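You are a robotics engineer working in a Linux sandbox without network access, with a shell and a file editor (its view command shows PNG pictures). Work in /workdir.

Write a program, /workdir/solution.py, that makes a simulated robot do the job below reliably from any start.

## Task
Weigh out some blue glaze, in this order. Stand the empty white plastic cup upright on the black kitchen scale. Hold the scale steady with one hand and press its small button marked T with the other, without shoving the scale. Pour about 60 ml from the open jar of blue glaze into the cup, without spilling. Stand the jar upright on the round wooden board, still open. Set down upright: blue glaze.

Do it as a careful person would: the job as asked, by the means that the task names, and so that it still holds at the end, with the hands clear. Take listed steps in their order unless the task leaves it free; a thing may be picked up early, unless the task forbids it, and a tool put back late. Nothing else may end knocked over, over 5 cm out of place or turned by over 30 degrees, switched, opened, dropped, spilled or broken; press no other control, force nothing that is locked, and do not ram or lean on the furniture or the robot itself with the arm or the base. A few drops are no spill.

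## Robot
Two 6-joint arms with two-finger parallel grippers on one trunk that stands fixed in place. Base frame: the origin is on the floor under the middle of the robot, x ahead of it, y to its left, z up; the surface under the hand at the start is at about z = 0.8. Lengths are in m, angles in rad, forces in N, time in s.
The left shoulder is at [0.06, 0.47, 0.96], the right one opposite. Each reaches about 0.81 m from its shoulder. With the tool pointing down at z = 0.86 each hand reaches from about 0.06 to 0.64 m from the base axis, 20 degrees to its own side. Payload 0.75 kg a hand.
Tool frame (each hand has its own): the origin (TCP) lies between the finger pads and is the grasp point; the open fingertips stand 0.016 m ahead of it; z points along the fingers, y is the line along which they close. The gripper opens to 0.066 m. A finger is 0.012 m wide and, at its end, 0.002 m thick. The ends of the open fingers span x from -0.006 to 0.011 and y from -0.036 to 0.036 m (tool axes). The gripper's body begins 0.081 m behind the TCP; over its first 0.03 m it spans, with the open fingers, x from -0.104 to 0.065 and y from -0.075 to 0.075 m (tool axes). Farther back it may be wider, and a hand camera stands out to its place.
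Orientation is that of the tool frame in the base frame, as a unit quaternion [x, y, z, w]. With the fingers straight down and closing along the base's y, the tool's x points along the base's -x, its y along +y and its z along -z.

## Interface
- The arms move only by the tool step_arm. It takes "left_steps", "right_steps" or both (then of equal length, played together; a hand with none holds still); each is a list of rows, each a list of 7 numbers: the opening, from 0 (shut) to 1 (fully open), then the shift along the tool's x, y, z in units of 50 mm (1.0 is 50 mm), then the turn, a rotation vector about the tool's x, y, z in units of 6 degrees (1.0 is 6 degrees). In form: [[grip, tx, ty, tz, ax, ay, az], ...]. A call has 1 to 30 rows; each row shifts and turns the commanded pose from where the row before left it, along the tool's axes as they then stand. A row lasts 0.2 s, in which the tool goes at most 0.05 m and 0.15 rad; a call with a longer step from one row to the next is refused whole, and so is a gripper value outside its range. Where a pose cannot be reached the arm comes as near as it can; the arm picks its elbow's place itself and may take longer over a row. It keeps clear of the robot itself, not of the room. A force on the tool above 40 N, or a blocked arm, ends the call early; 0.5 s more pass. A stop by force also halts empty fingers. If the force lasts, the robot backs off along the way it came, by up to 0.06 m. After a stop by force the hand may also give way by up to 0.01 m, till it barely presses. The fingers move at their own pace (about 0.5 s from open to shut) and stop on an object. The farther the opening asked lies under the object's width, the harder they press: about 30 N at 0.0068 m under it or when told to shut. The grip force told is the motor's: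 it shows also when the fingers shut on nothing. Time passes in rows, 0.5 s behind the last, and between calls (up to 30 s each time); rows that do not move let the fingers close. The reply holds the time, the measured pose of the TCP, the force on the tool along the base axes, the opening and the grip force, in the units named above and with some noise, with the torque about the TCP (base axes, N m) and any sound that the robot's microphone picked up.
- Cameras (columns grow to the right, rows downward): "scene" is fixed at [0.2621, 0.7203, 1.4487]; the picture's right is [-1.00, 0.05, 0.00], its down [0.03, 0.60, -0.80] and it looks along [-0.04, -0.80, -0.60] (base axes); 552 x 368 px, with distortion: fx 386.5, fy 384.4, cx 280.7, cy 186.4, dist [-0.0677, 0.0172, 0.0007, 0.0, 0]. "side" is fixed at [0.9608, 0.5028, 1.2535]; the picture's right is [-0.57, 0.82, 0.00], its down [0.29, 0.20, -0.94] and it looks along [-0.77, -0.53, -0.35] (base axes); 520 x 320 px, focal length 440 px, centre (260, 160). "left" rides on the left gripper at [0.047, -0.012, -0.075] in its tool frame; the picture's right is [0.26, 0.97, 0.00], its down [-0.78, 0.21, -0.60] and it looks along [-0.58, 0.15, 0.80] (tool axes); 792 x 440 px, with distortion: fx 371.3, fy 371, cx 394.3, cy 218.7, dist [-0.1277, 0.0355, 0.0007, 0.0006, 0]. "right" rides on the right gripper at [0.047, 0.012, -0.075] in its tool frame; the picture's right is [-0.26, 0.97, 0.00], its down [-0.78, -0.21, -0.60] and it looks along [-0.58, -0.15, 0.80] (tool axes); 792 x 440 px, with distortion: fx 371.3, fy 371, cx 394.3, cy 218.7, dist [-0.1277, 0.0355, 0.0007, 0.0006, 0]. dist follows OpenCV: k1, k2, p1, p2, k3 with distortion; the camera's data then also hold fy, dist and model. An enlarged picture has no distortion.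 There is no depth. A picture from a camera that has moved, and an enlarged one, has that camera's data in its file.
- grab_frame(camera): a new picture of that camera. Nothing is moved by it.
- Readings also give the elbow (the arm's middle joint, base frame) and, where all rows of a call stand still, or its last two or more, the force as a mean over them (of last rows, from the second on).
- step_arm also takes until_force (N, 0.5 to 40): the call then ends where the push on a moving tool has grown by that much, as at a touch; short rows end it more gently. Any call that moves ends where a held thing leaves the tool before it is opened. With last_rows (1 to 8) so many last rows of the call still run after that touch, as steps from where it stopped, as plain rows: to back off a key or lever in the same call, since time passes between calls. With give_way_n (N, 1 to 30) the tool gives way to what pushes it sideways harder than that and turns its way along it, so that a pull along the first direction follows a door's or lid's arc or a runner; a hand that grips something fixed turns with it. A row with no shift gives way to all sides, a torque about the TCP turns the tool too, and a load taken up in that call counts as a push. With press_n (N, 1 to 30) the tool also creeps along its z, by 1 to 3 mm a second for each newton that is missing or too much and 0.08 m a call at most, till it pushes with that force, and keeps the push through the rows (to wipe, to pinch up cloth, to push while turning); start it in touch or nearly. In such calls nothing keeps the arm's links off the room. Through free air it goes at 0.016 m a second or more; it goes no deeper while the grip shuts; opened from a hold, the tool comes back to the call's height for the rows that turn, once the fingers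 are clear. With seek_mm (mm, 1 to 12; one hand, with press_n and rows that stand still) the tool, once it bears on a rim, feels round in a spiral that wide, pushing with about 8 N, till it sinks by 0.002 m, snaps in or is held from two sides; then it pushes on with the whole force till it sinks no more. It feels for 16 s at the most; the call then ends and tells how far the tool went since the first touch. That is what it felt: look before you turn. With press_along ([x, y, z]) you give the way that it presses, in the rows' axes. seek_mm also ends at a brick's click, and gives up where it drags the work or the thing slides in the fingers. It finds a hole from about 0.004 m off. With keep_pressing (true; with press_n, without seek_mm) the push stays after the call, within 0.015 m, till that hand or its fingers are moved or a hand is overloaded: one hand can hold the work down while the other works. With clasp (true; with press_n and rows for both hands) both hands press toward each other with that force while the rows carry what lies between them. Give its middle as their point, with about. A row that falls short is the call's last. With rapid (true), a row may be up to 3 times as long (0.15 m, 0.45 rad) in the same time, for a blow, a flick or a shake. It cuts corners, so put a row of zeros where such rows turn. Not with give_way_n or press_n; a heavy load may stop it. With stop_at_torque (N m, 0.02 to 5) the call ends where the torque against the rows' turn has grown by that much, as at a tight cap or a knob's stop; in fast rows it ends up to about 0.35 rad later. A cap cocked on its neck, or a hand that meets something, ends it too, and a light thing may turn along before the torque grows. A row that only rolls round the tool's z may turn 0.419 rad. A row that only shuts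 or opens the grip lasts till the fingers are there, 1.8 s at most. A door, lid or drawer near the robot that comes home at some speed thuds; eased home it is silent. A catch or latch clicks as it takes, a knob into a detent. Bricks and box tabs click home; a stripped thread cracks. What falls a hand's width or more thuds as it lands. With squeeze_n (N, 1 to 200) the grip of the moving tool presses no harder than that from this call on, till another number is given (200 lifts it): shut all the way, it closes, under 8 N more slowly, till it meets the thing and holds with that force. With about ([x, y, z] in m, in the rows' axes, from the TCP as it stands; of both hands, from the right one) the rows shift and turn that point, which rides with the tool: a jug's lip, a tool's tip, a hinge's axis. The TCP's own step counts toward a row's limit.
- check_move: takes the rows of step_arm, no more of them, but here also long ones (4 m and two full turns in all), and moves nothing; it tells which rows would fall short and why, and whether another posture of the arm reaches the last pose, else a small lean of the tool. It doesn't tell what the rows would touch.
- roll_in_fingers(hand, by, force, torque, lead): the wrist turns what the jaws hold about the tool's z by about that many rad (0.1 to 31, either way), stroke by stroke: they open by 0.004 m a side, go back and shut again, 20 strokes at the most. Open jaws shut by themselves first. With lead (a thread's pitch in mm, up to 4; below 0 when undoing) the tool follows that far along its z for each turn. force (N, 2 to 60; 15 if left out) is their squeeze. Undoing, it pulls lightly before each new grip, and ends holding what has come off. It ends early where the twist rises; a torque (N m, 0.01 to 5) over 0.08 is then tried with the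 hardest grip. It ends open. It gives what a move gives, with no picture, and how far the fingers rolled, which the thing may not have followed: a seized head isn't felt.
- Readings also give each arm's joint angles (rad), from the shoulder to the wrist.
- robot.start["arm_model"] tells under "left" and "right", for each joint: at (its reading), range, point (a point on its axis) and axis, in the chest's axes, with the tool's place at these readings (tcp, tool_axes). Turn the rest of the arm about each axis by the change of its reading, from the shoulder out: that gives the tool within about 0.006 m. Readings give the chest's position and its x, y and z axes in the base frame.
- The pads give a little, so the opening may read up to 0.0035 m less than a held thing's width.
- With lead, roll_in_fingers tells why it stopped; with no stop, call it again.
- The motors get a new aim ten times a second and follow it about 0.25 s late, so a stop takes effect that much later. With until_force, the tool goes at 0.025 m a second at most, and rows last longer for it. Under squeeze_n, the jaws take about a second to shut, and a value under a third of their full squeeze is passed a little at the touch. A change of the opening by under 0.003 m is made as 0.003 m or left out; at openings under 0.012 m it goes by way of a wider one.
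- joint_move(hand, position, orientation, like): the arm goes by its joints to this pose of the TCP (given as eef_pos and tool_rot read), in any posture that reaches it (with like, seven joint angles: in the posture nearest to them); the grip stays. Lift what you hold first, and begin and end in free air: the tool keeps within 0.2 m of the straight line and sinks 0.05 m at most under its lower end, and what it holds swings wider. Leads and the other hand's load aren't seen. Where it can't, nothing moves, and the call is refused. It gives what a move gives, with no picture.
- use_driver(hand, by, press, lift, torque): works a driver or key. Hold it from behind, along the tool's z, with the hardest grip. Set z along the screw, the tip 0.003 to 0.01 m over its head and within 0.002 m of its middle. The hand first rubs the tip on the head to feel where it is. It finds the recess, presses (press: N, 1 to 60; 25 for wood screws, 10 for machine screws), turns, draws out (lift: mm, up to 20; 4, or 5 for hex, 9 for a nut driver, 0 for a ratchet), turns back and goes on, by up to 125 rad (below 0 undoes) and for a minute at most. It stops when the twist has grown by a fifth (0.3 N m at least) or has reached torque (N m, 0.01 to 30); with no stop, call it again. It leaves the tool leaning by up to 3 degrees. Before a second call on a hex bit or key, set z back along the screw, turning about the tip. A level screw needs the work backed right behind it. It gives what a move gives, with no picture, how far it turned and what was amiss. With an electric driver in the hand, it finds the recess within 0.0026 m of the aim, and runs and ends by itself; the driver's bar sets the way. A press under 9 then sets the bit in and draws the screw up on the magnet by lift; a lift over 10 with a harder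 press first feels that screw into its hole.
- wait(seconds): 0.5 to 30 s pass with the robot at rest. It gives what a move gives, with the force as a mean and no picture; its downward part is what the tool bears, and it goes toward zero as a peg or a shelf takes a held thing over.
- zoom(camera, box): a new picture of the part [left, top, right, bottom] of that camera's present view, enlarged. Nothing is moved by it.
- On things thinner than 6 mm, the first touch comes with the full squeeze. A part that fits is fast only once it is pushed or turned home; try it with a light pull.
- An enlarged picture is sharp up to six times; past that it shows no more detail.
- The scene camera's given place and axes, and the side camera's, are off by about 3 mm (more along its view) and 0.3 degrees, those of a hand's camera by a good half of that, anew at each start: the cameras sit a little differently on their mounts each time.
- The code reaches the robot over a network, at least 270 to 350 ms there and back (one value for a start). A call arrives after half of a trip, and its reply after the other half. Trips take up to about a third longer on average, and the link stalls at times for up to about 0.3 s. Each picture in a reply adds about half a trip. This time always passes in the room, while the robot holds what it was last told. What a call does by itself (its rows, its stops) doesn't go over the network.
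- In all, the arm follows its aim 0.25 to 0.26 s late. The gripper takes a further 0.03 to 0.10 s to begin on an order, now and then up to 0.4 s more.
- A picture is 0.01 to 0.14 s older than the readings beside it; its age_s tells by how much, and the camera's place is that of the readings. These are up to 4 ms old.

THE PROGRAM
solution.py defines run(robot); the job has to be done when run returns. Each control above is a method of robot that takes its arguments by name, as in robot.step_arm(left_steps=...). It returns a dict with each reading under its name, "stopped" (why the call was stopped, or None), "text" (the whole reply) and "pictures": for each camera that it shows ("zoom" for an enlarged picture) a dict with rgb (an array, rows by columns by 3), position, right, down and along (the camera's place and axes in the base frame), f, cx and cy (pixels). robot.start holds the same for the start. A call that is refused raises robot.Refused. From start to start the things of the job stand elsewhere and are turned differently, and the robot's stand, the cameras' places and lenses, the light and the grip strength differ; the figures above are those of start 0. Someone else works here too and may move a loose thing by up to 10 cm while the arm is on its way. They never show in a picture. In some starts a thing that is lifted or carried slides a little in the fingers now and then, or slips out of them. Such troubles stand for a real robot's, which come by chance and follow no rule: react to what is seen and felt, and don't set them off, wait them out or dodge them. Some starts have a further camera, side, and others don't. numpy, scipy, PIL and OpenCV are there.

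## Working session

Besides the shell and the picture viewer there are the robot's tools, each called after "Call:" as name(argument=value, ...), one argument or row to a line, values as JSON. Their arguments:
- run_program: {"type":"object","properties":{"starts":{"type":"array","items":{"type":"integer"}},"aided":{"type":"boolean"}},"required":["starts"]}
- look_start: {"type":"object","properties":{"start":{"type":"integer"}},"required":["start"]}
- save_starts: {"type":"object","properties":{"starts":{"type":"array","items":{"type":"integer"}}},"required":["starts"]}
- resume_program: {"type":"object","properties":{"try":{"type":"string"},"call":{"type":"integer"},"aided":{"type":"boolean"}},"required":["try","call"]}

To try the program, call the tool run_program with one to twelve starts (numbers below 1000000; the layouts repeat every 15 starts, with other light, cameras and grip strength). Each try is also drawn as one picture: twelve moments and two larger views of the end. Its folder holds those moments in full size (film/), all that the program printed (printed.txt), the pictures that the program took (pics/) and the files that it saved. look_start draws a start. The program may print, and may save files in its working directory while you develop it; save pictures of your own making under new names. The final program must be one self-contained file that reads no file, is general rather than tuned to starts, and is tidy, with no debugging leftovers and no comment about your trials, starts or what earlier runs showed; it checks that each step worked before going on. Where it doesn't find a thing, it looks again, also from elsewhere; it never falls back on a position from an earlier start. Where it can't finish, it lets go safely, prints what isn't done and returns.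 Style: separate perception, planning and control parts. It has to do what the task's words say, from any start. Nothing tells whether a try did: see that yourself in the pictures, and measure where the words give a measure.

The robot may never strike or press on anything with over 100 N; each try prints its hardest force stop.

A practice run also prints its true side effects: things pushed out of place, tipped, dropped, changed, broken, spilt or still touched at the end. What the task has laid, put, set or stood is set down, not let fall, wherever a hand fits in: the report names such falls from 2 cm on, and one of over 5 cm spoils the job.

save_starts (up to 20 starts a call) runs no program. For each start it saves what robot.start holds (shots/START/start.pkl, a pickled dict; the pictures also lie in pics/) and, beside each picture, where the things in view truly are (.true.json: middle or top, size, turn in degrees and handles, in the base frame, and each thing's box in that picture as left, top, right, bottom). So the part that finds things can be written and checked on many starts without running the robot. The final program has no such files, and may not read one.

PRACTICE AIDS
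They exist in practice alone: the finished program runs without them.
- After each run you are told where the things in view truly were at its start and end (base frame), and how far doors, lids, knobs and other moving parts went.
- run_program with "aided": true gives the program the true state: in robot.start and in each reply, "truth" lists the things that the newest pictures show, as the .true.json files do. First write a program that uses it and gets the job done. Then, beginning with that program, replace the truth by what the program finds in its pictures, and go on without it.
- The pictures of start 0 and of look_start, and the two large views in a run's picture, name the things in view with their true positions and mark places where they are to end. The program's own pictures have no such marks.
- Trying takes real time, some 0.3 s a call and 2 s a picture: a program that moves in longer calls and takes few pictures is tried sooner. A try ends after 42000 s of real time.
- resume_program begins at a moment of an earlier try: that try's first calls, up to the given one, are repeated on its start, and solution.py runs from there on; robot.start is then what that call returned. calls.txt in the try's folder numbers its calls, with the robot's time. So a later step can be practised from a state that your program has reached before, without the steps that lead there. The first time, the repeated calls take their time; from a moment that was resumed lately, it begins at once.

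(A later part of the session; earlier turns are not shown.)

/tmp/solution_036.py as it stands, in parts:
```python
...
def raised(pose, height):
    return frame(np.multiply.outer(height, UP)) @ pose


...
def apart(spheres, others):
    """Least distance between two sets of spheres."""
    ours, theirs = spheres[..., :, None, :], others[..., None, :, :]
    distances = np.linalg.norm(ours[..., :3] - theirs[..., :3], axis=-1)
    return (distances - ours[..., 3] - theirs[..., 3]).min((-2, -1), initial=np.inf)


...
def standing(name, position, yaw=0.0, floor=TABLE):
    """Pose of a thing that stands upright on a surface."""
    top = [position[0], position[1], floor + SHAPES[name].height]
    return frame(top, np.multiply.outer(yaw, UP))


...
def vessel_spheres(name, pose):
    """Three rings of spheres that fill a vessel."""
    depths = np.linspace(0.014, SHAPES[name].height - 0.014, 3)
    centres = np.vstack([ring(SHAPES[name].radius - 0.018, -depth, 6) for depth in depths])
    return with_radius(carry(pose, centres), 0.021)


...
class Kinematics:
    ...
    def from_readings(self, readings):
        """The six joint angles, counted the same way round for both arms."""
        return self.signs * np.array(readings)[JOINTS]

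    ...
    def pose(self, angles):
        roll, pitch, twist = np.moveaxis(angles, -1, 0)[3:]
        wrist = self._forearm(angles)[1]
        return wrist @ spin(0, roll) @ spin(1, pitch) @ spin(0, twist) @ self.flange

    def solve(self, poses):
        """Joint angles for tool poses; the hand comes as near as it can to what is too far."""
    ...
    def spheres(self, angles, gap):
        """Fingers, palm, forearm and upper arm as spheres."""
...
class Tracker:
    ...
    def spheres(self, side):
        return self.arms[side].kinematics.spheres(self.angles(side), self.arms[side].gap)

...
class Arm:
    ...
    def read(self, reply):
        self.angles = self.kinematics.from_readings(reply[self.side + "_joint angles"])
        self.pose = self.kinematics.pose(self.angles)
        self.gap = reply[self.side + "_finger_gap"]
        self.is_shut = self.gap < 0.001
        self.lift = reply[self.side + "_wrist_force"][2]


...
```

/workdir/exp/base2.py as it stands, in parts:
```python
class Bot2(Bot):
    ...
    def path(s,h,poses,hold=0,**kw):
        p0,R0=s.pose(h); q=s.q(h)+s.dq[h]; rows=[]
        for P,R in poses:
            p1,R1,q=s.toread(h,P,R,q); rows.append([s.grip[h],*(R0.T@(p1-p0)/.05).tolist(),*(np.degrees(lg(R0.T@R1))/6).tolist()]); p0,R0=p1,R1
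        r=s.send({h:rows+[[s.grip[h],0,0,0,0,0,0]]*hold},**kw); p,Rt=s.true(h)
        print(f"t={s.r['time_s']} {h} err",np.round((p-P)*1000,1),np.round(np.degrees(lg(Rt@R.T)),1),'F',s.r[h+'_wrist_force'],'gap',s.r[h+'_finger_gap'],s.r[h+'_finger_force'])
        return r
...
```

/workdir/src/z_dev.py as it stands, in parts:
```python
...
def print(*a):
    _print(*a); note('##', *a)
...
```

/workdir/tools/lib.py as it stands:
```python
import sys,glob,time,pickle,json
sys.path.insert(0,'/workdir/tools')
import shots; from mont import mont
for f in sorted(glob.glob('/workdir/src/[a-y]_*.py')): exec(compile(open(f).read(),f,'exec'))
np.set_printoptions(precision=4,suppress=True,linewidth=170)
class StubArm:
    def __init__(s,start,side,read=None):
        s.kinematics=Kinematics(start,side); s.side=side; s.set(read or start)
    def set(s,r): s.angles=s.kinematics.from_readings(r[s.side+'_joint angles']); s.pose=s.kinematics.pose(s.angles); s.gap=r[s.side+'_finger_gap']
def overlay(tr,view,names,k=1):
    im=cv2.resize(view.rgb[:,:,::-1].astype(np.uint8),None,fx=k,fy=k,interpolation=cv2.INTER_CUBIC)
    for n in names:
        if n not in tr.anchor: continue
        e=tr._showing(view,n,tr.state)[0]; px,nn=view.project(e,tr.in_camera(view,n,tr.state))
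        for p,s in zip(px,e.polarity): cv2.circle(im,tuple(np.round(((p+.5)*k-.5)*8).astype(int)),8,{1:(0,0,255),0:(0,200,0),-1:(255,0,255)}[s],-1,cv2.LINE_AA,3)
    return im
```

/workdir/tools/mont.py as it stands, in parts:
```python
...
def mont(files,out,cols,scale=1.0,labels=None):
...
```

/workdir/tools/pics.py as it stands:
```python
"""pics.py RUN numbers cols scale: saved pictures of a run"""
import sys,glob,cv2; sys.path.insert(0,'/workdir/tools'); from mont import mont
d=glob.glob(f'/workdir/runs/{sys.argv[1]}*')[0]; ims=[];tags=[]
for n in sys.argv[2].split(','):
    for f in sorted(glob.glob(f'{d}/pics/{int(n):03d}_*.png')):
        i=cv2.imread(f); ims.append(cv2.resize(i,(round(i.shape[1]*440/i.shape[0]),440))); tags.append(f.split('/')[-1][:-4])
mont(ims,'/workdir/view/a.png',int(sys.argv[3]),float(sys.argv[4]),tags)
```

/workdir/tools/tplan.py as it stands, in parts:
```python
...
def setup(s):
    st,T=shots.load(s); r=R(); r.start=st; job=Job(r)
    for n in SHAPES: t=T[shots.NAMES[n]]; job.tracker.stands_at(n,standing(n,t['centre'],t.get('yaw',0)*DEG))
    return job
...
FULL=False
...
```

```bash
cd /workdir; python3 tools/pics.py 036_start315013 172,176,177,178,179,181,183,184,185,188,189,193,194,196 4 0.5
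```

```text
(no output)
```

View /workdir/view/a.png

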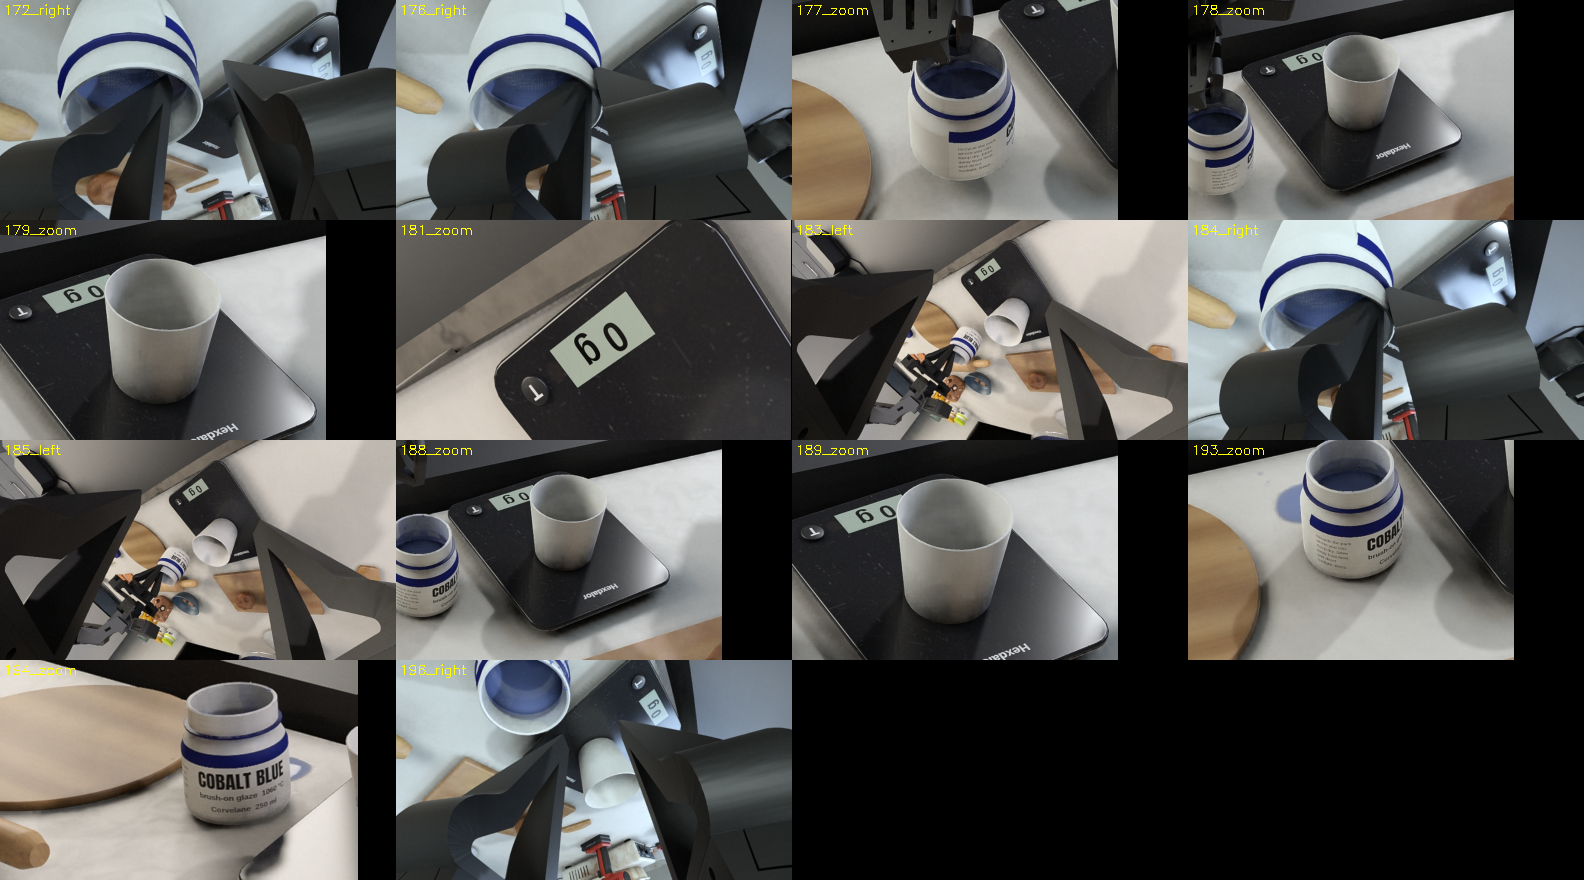

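```bash
cd /workdir; python3 - <<'EOF'
import sys,glob,cv2; sys.path.insert(0,'tools'); from mont import mont
ims=[];tags=[]
for s in (375002,450007,465008):
    for f in sorted(glob.glob(f'runs/036_start{s}/film/*'))[3:8]:
        im=cv2.imread(f); ims.append(cv2.resize(im,(390,260),interpolation=cv2.INTER_AREA)); tags.append(f'{s} '+f.split('/')[-1][3:-4])
mont(ims,'view/a.png',5,0.85,tags)
EOF
for s in 375002 450007 465008; do echo $s; awk '{printf "%s%s", substr($4,1,1), (NR%20==0? " ":"")}' runs/036_start$s/calls.txt; echo; done
```

```text
375002
gzzgzzgzzzzzzgzzsssg ssgsgsgsssssgssgssgs sgzzszssgzgzszzzzzgz szsgsssgsgsssgzzsgzg sssssgsssgzzszzssgss sgsgsgssssssgsssssss sszzzszssgsgsgsssgzz zsszgggssgggsgggsggg zsgggzsgggzsgggzsggg zsgggzsgggzsgggzsggg zsgggzsgggzsgggzsggg zszszssgzgzssssssgzs ssgzzszzzz
450007
gzzgzzgzzzzzgzzzsssg ssgsgssgssssgssgssgs gzzszssgzgzszzzzzgzs zsgsssgsssgsssgzzsgz zsssssszsssgzzszzssg sssgsgsgssssssgsssss ssszzzszssgsssgsssgs ssgzzzsszgggssgggsgg gsgggzsgggzsgggzsggg zsgggzsgggzsgggzsggg zsgggzsgggzsgggzsggg zsgggzszszssgzgsssss sssgsssgzzszzzz
465008
gzzgzzgzzzzzzgzzzgzz sssgsgsgssgsssgsgssg sggzzzzzgzsgzsgzzzzs szssgsssgzzgzzszzzzz gzzszsgsgsgsssgzzssg zgsssssgsssgzzszzssg ssgsgsgsssssssgsssss ssszzzszssgsgsssgsss gzzzsszggzssgggsgggs gggzsgggzsgggzsgggzs gggzsgggzsgggzsgggzs gggzsgggzsgggzsgggzs gggzsgggzszszsssgzgz sssssssgsssgzzszzzz
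```

View /workdir/view/a.png

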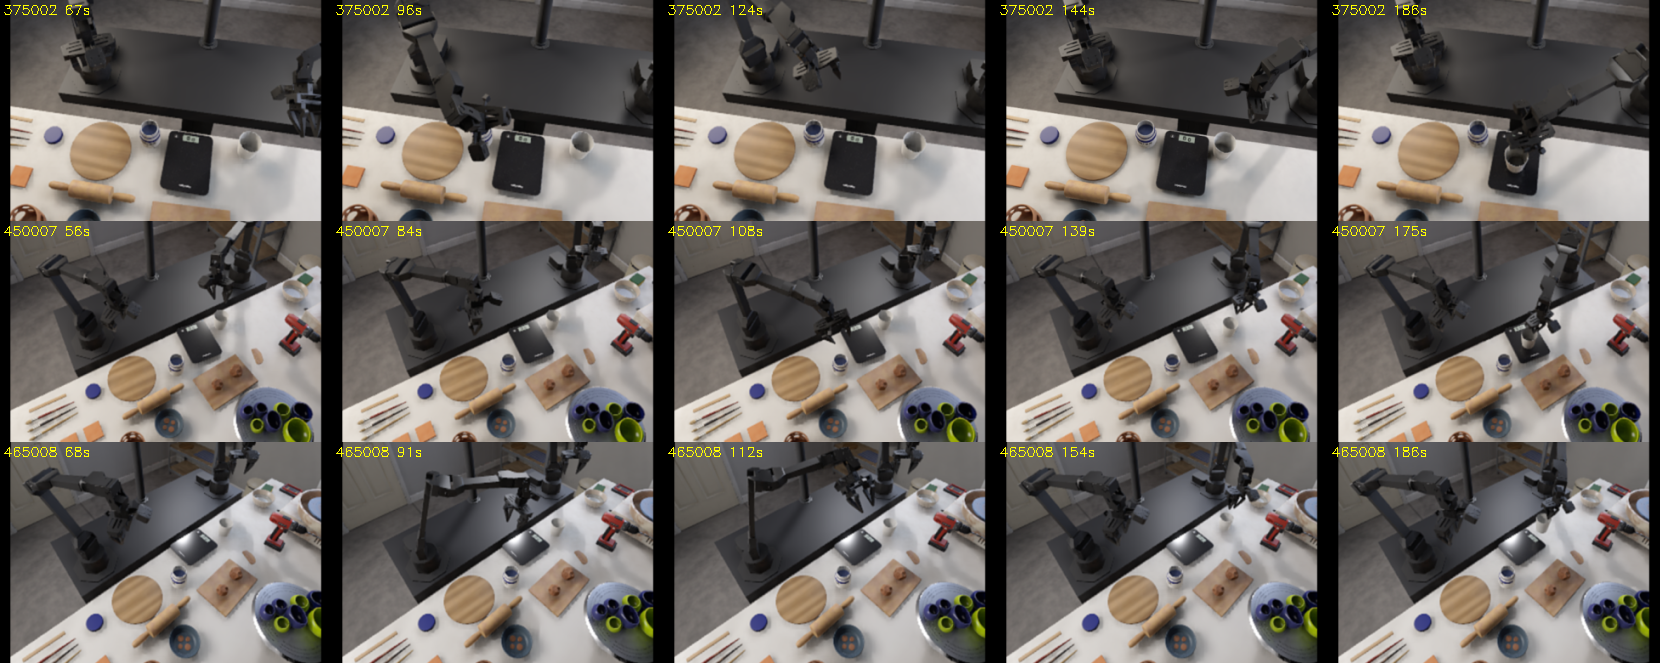

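```bash
cd /workdir; python3 - <<'EOF'
import sys,glob,cv2,json,numpy as np; sys.path.insert(0,'tools'); from mont import mont
ims=[];tags=[]
for d in sorted(glob.glob('runs/036_*')):
    fs=sorted(glob.glob(d+'/pics/*.png')); L=[i for i,f in enumerate(fs) if f.endswith('_left.png')]
    # last watcher picture of the pour, and the display picture after the jar was righted
    k=max(i for i in L if fs[i-1].endswith('_right.png') and fs[i-2].endswith('_left.png'))
    z=[f for f in fs[k+1:k+6] if f.endswith('zoom.png')][1]
    for f in (fs[k],z): ims.append(cv2.resize(cv2.imread(f),(396,220),interpolation=cv2.INTER_AREA)); tags.append(d[-6:]+' '+f.split('/')[-1][:-4])
mont(ims,'view/a.png',4,1,tags)
EOF
cmp solution.py runs/036_start465008/solution.py && echo "solution.py is the tested file"
```

```text
solution.py is the tested file
```

View /workdir/view/a.png

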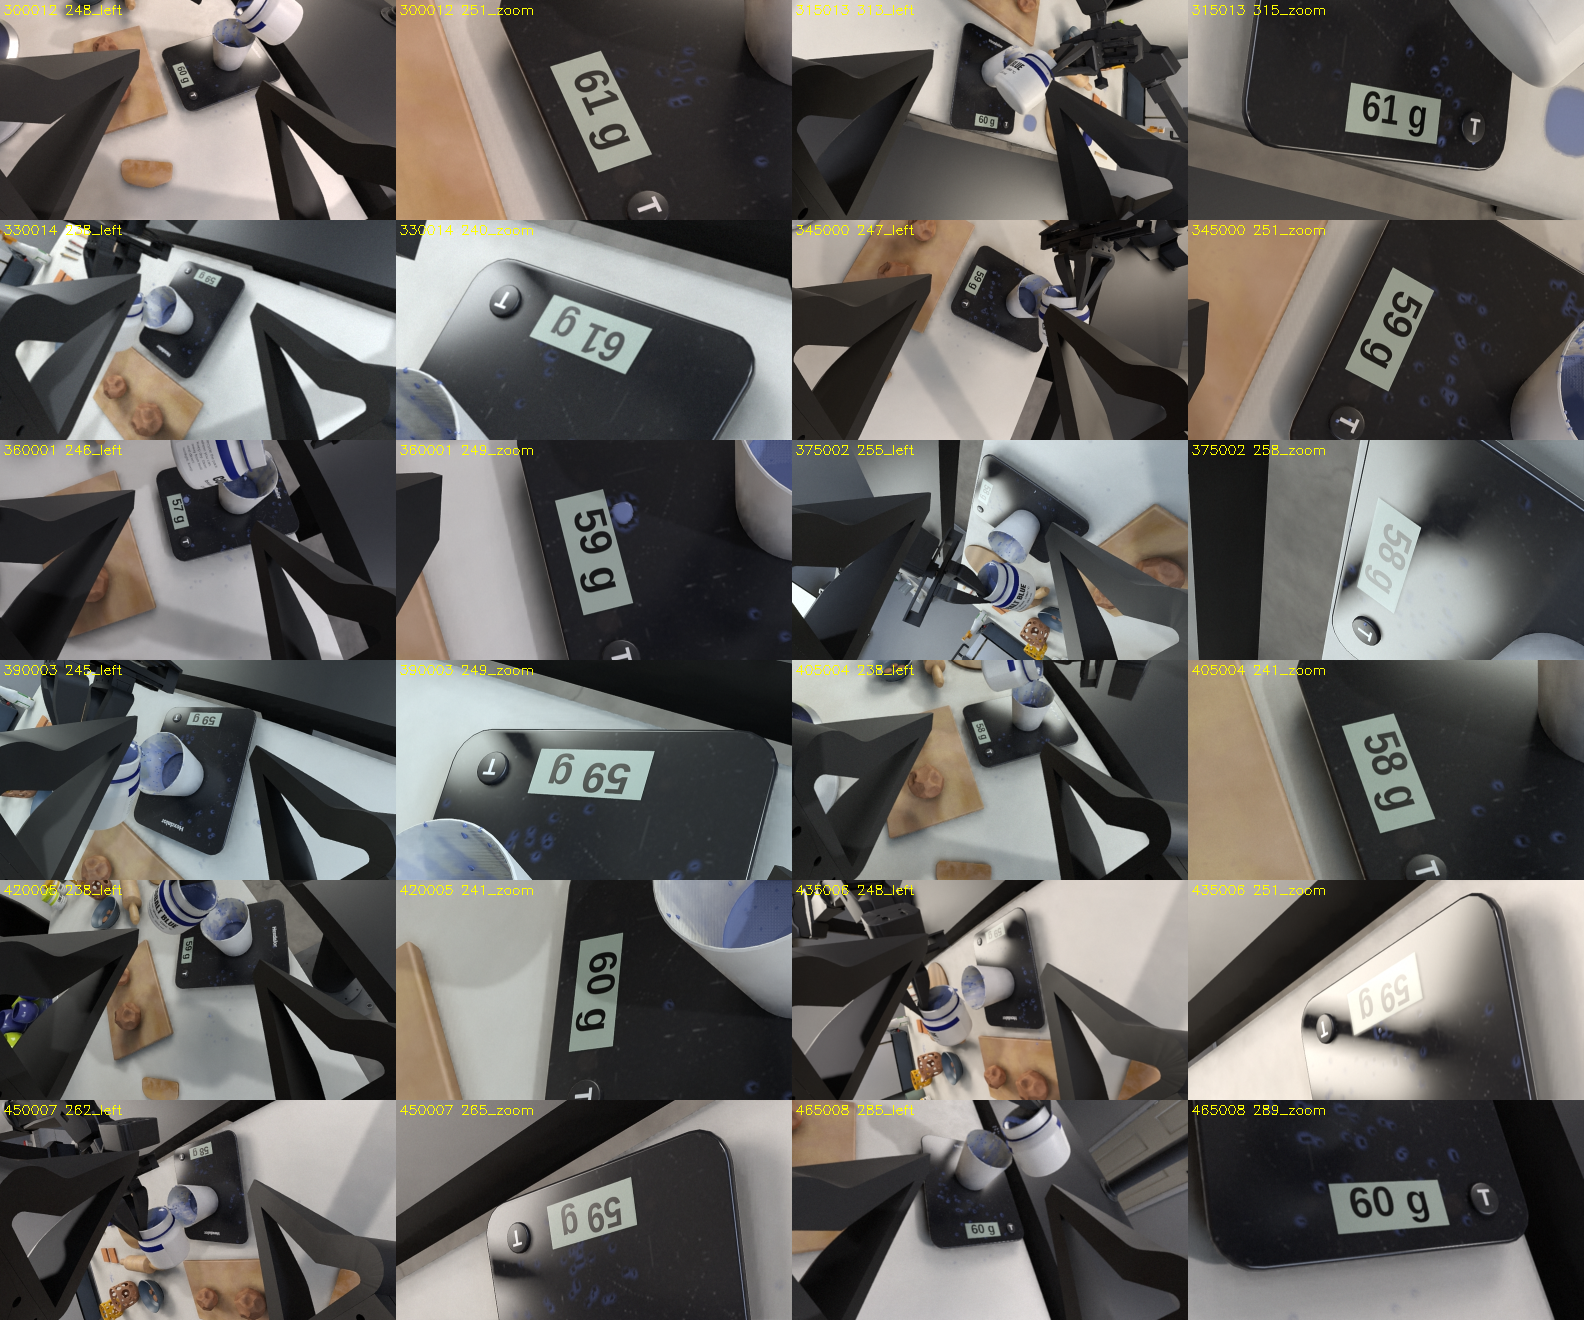

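Call:
run_program(
  starts=[480009,495010,510011],
)

```text
start 480009: the program ran to its end; ended at 521 s after 313 calls; force stops 0; side effects: none; picture: runs/037_start480009/film.png
truly, at the start (base frame, m): mixing cup middle [0.305, 0.233, 0.838], turned -141.0 degrees; scale pan top [0.358, 0.05, 0.818], turned -90.0 degrees; scale middle [0.34, 0.05, 0.809], turned -90.0 degrees; scale tare button middle [0.254, -0.005, 0.819], slid to -0.0 (shut 0.0, open 0.002); blue glaze jar middle [0.241, -0.123, 0.841], turned 116.0 degrees; wooden bat middle [0.325, -0.31, 0.804], turned -90.0 degrees; large ball of soft clay middle [0.55, 0.11, 0.834]; small ball of soft clay middle [0.56, -0.005, 0.831]; rolling pin middle [0.485, -0.29, 0.828], turned -90.0 degrees; wooden rib middle [0.53, 0.272, 0.803], turned -20.0 degrees; clay board middle [0.555, 0.05, 0.806], turned -88.0 degrees; cordless drill middle [0.558, 0.449, 0.893], turned 10.0 degrees; drill clutch ring middle [0.613, 0.458, 0.958], turned to 320.4 degrees (shut 0.0, open 320.0); cut-out clay disc middle [0.58, -0.28, 0.809], turned -90.0 degrees
truly, at the end (base frame, m): mixing cup middle [0.357, 0.051, 0.856], turned -116.0 degrees; scale pan top [0.358, 0.05, 0.818], turned -90.0 degrees; scale middle [0.34, 0.05, 0.809], turned -90.0 degrees; scale tare button middle [0.254, -0.005, 0.819], slid to -0.0 (shut 0.0, open 0.002); blue glaze jar middle [0.329, -0.308, 0.849], turned 85.0 degrees; wooden bat middle [0.325, -0.31, 0.804], turned -90.0 degrees; blue glaze jar lid middle [0.3, -0.51, 0.807], turned -90.0 degrees; rolling pin middle [0.485, -0.29, 0.828], turned -90.0 degrees; cordless drill middle [0.558, 0.449, 0.893], turned 10.0 degrees; wooden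 rib middle [0.53, 0.272, 0.803], turned -20.0 degrees; bisque test tile middle [0.47, -0.57, 0.804], turned -90.0 degrees; cut-out clay disc middle [0.58, -0.28, 0.809], turned -90.0 degrees; stirring stick middle [0.25, -0.71, 0.802], turned -92.0 degrees
truly, parts that move: scale tare button slides from 0 (shut) to 2 (open) mm: -0 at the start, -0 to 1.4 on the way, -0 at the end; drill clutch ring turns from 0 (shut) to 320 (open) degrees: 320.4 at the start, 320.4 to 320.4 on the way, 320.4 at the end; drill direction selector slides from -4 (shut) to 4 (open) mm: 4 at the start, 4 to 4 on the way, 4 at the end; drill trigger slides from 0 (shut) to 8 (open) mm: -0 at the start, -0 to -0 on the way, -0 at the end; drill chuck with its bit turns from 0 (shut) to 90 (open) degrees: 0 at the start, 0 to 0 on the way, 0 at the end
Setback: the scale's display cannot be read.
Done: the scale shows 58 g of glaze.

start 495010: the program ran to its end; ended at 402 s after 238 calls; force stops 0; side effects: none; picture: runs/037_start495010/film.png
truly, at the start (base frame, m): mixing cup middle [0.342, 0.152, 0.838], turned 54.0 degrees; scale pan top [0.332, -0.063, 0.818], turned -170.0 degrees; scale middle [0.329, -0.045, 0.809], turned -170.0 degrees; scale tare button middle [0.259, 0.03, 0.819], slid to -0.0 (shut 0.0, open 0.002); blue glaze jar middle [0.294, -0.239, 0.841], turned 85.0 degrees; wooden bat middle [0.336, -0.421, 0.804], turned 179.0 degrees; rolling pin middle [0.535, -0.39, 0.828], turned -90.0 degrees; small ball of soft clay middle [0.61, -0.105, 0.831]; large ball of soft clay middle [0.6, 0.01, 0.834]; cut-out clay disc middle [0.63, -0.38, 0.809], turned -90.0 degrees; wooden rib middle [0.58, 0.173, 0.803], turned -20.0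 degrees; clay board middle [0.605, -0.05, 0.806], turned -88.0 degrees; cut-out clay disc middle [0.65, -0.36, 0.809], turned -90.0 degrees; scrap dish middle [0.65, -0.38, 0.818], turned -90.0 degrees; cut-out clay disc middle [0.65, -0.4, 0.809], turned -90.0 degrees; cut-out clay disc middle [0.67, -0.38, 0.809], turned -90.0 degrees
truly, at the end (base frame, m): mixing cup middle [0.332, -0.065, 0.856], turned 77.0 degrees; scale pan top [0.332, -0.063, 0.818], turned -170.0 degrees; scale middle [0.329, -0.045, 0.809], turned -170.0 degrees; scale tare button middle [0.259, 0.03, 0.819], slid to -0.0 (shut 0.0, open 0.002); blue glaze jar middle [0.339, -0.422, 0.849], turned 89.0 degrees; wooden bat middle [0.336, -0.421, 0.804], turned 179.0 degrees; blue glaze jar lid middle [0.35, -0.61, 0.807], turned -90.0 degrees; rolling pin middle [0.535, -0.39, 0.828], turned -90.0 degrees; water bowl middle [0.37, 0.63, 0.831], turned -90.0 degrees; cordless drill middle [0.608, 0.349, 0.893], turned 10.0 degrees; drill trigger middle [0.637, 0.354, 0.915], slid to -0.0 (shut 0.0, open 0.008); drill clutch ring middle [0.663, 0.359, 0.958], turned to 320.4 degrees (shut 0.0, open 320.0)
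truly, parts that move: scale tare button slides from 0 (shut) to 2 (open) mm: -0 at the start, -0 to 1.8 on the way, -0 at the end; drill trigger slides from 0 (shut) to 8 (open) mm: -0 at the start, -0 to -0 on the way, -0 at the end; drill clutch ring turns from 0 (shut) to 320 (open) degrees: 320.4 at the start, 320.4 to 320.4 on the way, 320.4 at the end; drill chuck with its bit turns from 0 (shut) to 90 (open) degrees: 0 at the start, 0 to 0 on the way, 0 at the end; drill direction selector slides from -4 (shut) to 4 (open) mm: 4 at the start, 4 to 4 on the way, 4 at the end; wheel speed dial turns from 0 (shut) to 240 (open) degrees: 0 at the start, 0 to 0 on the way, 0 at the end
Done: the scale shows 59 g of glaze.

start 510011: the program ran to its end; ended at 395 s after 231 calls; force stops 0; side effects: none; picture: runs/037_start510011/film.png
truly, at the start (base frame, m): mixing cup middle [0.362, 0.224, 0.838], turned -32.0 degrees; scale pan top [0.376, -0.005, 0.818], turned -84.0 degrees; scale middle [0.358, -0.007, 0.809], turned -84.0 degrees; scale tare button middle [0.279, -0.071, 0.819], slid to -0.0 (shut 0.0, open 0.002); blue glaze jar middle [0.437, -0.178, 0.841], turned -52.0 degrees; wooden bat middle [0.367, -0.385, 0.804], turned 86.0 degrees; rolling pin middle [0.535, -0.34, 0.828], turned -90.0 degrees; large ball of soft clay middle [0.6, 0.06, 0.834]; small ball of soft clay middle [0.61, -0.055, 0.831]; wooden rib middle [0.58, 0.222, 0.803], turned -20.0 degrees; clay board middle [0.605, 0.0, 0.806], turned -88.0 degrees; cut-out clay disc middle [0.63, -0.33, 0.809], turned -90.0 degrees
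truly, at the end (base frame, m): mixing cup middle [0.375, -0.008, 0.856], turned -5.0 degrees; scale pan top [0.376, -0.005, 0.818], turned -84.0 degrees; scale middle [0.358, -0.007, 0.809], turned -84.0 degrees; scale tare button middle [0.279, -0.071, 0.819], slid to -0.0 (shut 0.0, open 0.002); blue glaze jar middle [0.367, -0.382, 0.849], turned -5.0 degrees; wooden bat middle [0.367, -0.385, 0.804], turned 86.0 degrees; blue glaze jar lid middle [0.35, -0.56, 0.807], turned -90.0 degrees; rolling pin middle [0.535, -0.34, 0.828], turned -90.0 degrees; cordless drill middle [0.608, 0.399, 0.893], turned 10.0 degrees
truly, parts that move: scale tare button slides from 0 (shut) to 2 (open) mm: -0 at the start, -0 to 1.1 on the way, -0 at the end; drill direction selector slides from -4 (shut) to 4 (open) mm: 4 at the start, 4 to 4 on the way, 4 at the end; drill clutch ring turns from 0 (shut) to 320 (open) degrees: 320.4 at the start, 320.4 to 320.4 on the way, 320.4 at the end; drill chuck with its bit turns from 0 (shut) to 90 (open) degrees: 0 at the start, 0 to 0 on the way, 0 at the end; drill trigger slides from 0 (shut) to 8 (open) mm: -0 at the start, -0 to -0 on the way, -0 at the end
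Done: the scale shows 58 g of glaze.
```

```bash
cd /workdir; awk '{printf "%s%s", substr($4,1,1), (NR%20==0? " ":"")}' runs/037_start480009/calls.txt; echo; ls runs/037_start480009/pics | grep png | sed 's/.png//' | awk -F_ '$1>150{printf "%s%s ", $1, substr($2,1,1)}'; python3 - <<'EOF'
import sys,glob,cv2; sys.path.insert(0,'tools'); from mont import mont
ims=[];tags=[]
for d in sorted(glob.glob('runs/037_*')):
    ims.append(cv2.imread(sorted(glob.glob(d+'/film/*'))[-1])); tags.append(d[-6:])
h=ims[0].shape
mont([cv2.resize(i,(552,368)) for i in ims],'view/b.png',3,1,tags)
EOF
```

```text
gzzgzzgzzgzzsssgssgs gssgsssgssgsgssgzzss zssgsgsgsssgzzsgzzss sszsssgzzszzssgsssgg sgsgsssssssgssssssss sssssszsszszssszzzzz gzzssgsgsgsssgzzsgzg ssssgsssgzzssgsssgsg sgssssssssgsssssssss ssszzzszsszssgsgsssg zzzszgggssgggzsggzsg gzzsggzzsggzzsggzzsg gzzsggzzsggzzsgggzsg ggzsgggzsgggzsgggzsg ggzszszssgzzssssssss gzsssgzzszzzz
153l 155l 158l 162l 163z 164z 166l 167z 168r 174r 178l 179z 180z 184l 188r 190l 193r 202r 216z 217z 219z 221z 224z 227r 230r 234r 235z 236z 237z 239z 240l 241r 242l 246l 247r 248l 249z 251l 252r 253z 255l 256r 257z 258z 260l 261r 263z 264z 266l 267r 268z 269z 271l 272r 273z 274z 276l 277r 278z 279z 281l 282r 283z 284z 286l 287r 288z 289z 292l 293r 294l 295z 297l 298r 299l 300z 302l 303r 304l 305z 307l 308r 309l 310z 312l 313r 314l 315z 318l 319r 320l 321z 323z 325z 329r 330z 331z 340r 341z 345r 346z 347z 349z 350z 351z 352z 
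```

View /workdir/view/b.png

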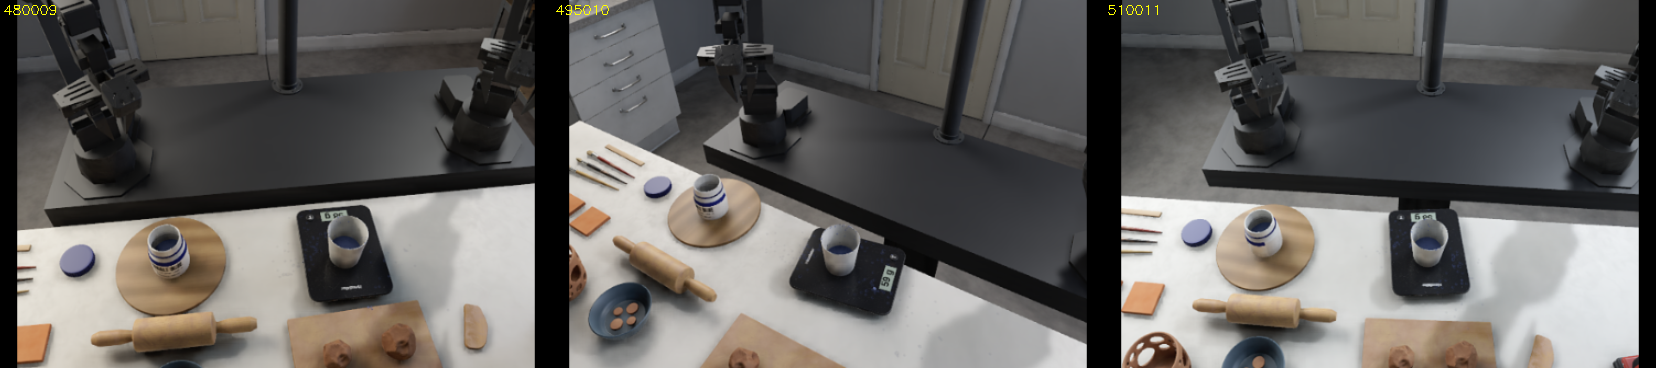

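```bash
cd /workdir; ls runs/037_start480009/pics | grep png | sed 's/.png//' | awk -F_ '$1>70 && $1<156{printf "%s ", $1}' > /tmp/n.txt; cat /tmp/n.txt; python3 tools/pics.py 037_start480009 $(tr ' ' ',' < /tmp/n.txt | sed 's/,$//') 5 0.42
```

```text
073 074 075 080 085 086 087 090 091 094 100 101 103 105 114 131 135 137 142 143 144 145 146 148 149 150 153 155 
```

View /workdir/view/a.png

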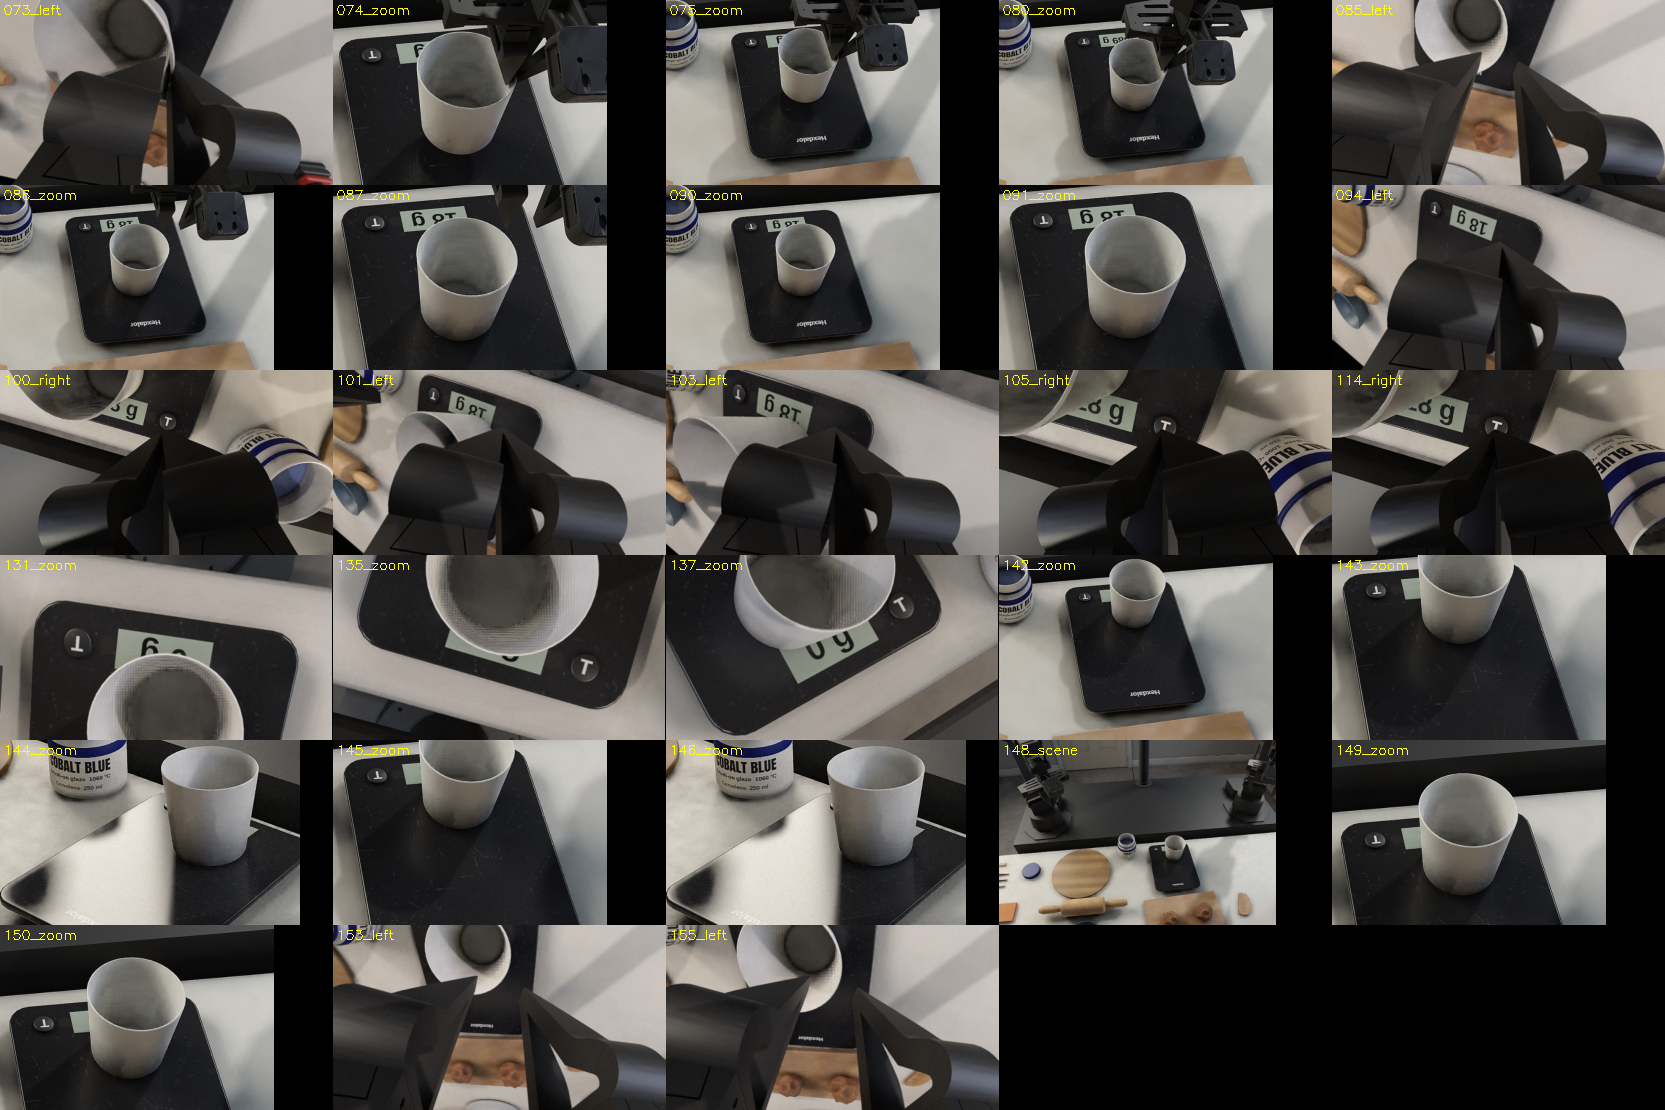

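```bash
cd /workdir; cmp solution.py /tmp/solution_036.py && sed -n 73,80p runs/037_start480009/calls.txt; cat > solution.py <<'EOF'
def run(robot):
    r = robot.grab_frame(camera="scene")
    for t in r.get("truth", []):
        if t["name"] == "mixing cup":
            print("cup", t["centre"], "yaw", t["yaw"], "tilt", t["tilt"])
    for side in ("left", "right"):
        print(side, robot.start[side + "_eef_pos"], robot.start[side + "_joint angles"])
EOF
```

```text
73 161.3 s step_arm
74 165.4 s step_arm
75 165.7 s grab_frame
76 167.6 s step_arm
77 172.8 s step_arm
78 177.8 s step_arm
79 178.1 s grab_frame
80 178.9 s grab_frame
```

Call:
resume_program(
  try="037_start480009",
  call=77,
  aided=true,
)

```text
start 480009: the program ran to its end; ended at 173 s after 1 calls; force stops 0; side effects: none; picture: runs/038_start480009/film.png
truly, at the start (base frame, m): mixing cup middle [0.305, 0.233, 0.838], turned -141.0 degrees; scale pan top [0.358, 0.05, 0.818], turned -90.0 degrees; scale middle [0.34, 0.05, 0.809], turned -90.0 degrees; scale tare button middle [0.254, -0.005, 0.819], slid to -0.0 (shut 0.0, open 0.002); blue glaze jar middle [0.241, -0.123, 0.841], turned 116.0 degrees; wooden bat middle [0.325, -0.31, 0.804], turned -90.0 degrees; large ball of soft clay middle [0.55, 0.11, 0.834]; small ball of soft clay middle [0.56, -0.005, 0.831]; rolling pin middle [0.485, -0.29, 0.828], turned -90.0 degrees; wooden rib middle [0.53, 0.272, 0.803], turned -20.0 degrees; clay board middle [0.555, 0.05, 0.806], turned -88.0 degrees; cordless drill middle [0.558, 0.449, 0.893], turned 10.0 degrees; drill clutch ring middle [0.613, 0.458, 0.958], turned to 320.4 degrees (shut 0.0, open 320.0); cut-out clay disc middle [0.58, -0.28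, 0.809], turned -90.0 degrees
truly, at the end (base frame, m): mixing cup middle [0.355, 0.05, 0.856], turned -129.0 degrees; scale pan top [0.358, 0.05, 0.818], turned -90.0 degrees; scale middle [0.34, 0.05, 0.809], turned -90.0 degrees; scale tare button middle [0.254, -0.005, 0.819], slid to -0.0 (shut 0.0, open 0.002); blue glaze jar middle [0.241, -0.123, 0.841], turned 116.0 degrees; wooden bat middle [0.325, -0.31, 0.804], turned -90.0 degrees; rolling pin middle [0.485, -0.29, 0.828], turned -90.0 degrees; large ball of soft clay middle [0.55, 0.11, 0.834]; clay board middle [0.555, 0.05, 0.806], turned -88.0 degrees; wooden rib middle [0.53, 0.272, 0.803], turned -20.0 degrees; small ball of soft clay middle [0.56, -0.005, 0.831]; cut-out clay disc middle [0.58, -0.28, 0.809], turned -90.0 degrees; scrap dish middle [0.6, -0.28, 0.818], turned -90.0 degrees; blue glaze jar lid middle [0.3, -0.51, 0.807], turned -90.0 degrees
truly, parts that move: scale tare button slides from 0 (shut) to 2 (open) mm: -0 at the start, -0 to -0 on the way, -0 at the end; drill clutch ring turns from 0 (shut) to 320 (open) degrees: 320.4 at the start, 320.4 to 320.4 on the way, 320.4 at the end; drill chuck with its bit turns from 0 (shut) to 90 (open) degrees: 0 at the start, 0 to 0 on the way, 0 at the end
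cup [0.355, 0.05, 0.856] yaw -129.0 tilt 0
left [0.2463, 0.1183, 0.8958] [0.944, 0.127, 0.0, 2.039, 0.414, 0.764, 0.578]
right [0.3001, -0.186, 1.0287] [0.901, -0.021, 0.0, 1.707, -0.061, 1.354, -1.23]
```

Call:
resume_program(
  try="037_start480009",
  call=78,
  aided=true,
)

```text
start 480009: the program ran to its end; ended at 178 s after 1 calls; force stops 0; side effects: none; picture: runs/039_start480009/film.png
truly, at the start (base frame, m): mixing cup middle [0.305, 0.233, 0.838], turned -141.0 degrees; scale pan top [0.358, 0.05, 0.818], turned -90.0 degrees; scale middle [0.34, 0.05, 0.809], turned -90.0 degrees; scale tare button middle [0.254, -0.005, 0.819], slid to -0.0 (shut 0.0, open 0.002); blue glaze jar middle [0.241, -0.123, 0.841], turned 116.0 degrees; wooden bat middle [0.325, -0.31, 0.804], turned -90.0 degrees; large ball of soft clay middle [0.55, 0.11, 0.834]; small ball of soft clay middle [0.56, -0.005, 0.831]; rolling pin middle [0.485, -0.29, 0.828], turned -90.0 degrees; wooden rib middle [0.53, 0.272, 0.803], turned -20.0 degrees; clay board middle [0.555, 0.05, 0.806], turned -88.0 degrees; cordless drill middle [0.558, 0.449, 0.893], turned 10.0 degrees; drill clutch ring middle [0.613, 0.458, 0.958], turned to 320.4 degrees (shut 0.0, open 320.0); cut-out clay disc middle [0.58, -0.28, 0.809], turned -90.0 degrees
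truly, at the end (base frame, m): mixing cup middle [0.29, 0.062, 0.856], turned -129.0 degrees; scale pan top [0.358, 0.05, 0.818], turned -90.0 degrees; scale middle [0.34, 0.05, 0.809], turned -90.0 degrees; scale tare button middle [0.254, -0.005, 0.819], slid to -0.0 (shut 0.0, open 0.002); blue glaze jar middle [0.241, -0.123, 0.841], turned 116.0 degrees; wooden bat middle [0.325, -0.31, 0.804], turned -90.0 degrees; large ball of soft clay middle [0.55, 0.11, 0.834]; small ball of soft clay middle [0.56, -0.005, 0.831]; clay board middle [0.555, 0.05, 0.806], turned -88.0 degrees; wooden rib middle [0.53, 0.272, 0.803], turned -20.0 degrees; rolling pin middle [0.485, -0.29, 0.828], turned -90.0 degrees; cut-out clay disc middle [0.58, -0.28, 0.809], turned -90.0 degrees
truly, parts that move: scale tare button slides from 0 (shut) to 2 (open) mm: -0 at the start, -0 to -0 on the way, -0 at the end; drill clutch ring turns from 0 (shut) to 320 (open) degrees: 320.4 at the start, 320.4 to 320.4 on the way, 320.4 at the end
cup [0.29, 0.062, 0.856] yaw -129.0 tilt 0
left [0.246, 0.1184, 0.8951] [0.944, 0.129, 0.0, 2.039, 0.414, 0.764, 0.578]
right [0.2491, -0.0069, 0.9055] [1.234, 0.436, 0.0, 1.497, -0.152, 1.018, -2.349]
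```

```bash
cd /workdir; cp /tmp/solution_036.py solution.py; cmp solution.py runs/037_start480009/solution.py && echo restored
```

```text
restored
```

```bash
cd /workdir; cat > /tmp/t53.py <<'EOF'
exec(open('/workdir/tools/tplan.py').read().split("FULL=False")[0]); FULL=False
job=setup(9); k=job.arms['right'].kinematics
a=k.from_readings([0.901,-0.021,0.0,1.707,-0.061,1.354,-1.23]); b=k.from_readings([1.234,0.436,0.0,1.497,-0.152,1.018,-2.349])
for tag,xy in (('old',[.355,.05]),('new',[.29,.062])):
    cup=vessel_spheres('cup',standing('cup',xy,0,.818))
    print(tag,'place, clearance in mm along the leg:',(apart(k.spheres(np.linspace(a,b,9),0),cup)*1e3).round())
    over=k.solve(raised(k.pose(b),.02)); print('   by way of the pose over the goal:',(apart(k.spheres(np.vstack([np.linspace(a,over,7),np.linspace(over,b,3)]),0),cup)*1e3).round())
EOF
python3 /tmp/t53.py; cmp solution.py /tmp/solution_036.py && python3 -c "import solution; print(solution.run)"; rm -rf __pycache__
```

```text
old place, clearance in mm along the leg: [231. 205. 179. 153. 129. 105.  85.  71.  67.]
   by way of the pose over the goal: [231. 198. 166. 135. 106.  83.  72.  72.  69.  67.]
new place, clearance in mm along the leg: [238. 211. 184. 157. 130. 102.  75.  48.  25.]
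   by way of the pose over the goal: [238. 204. 170. 136. 101.  67.  35.  35.  29.  25.]
<function run at 0x7fa63977ed40>
```

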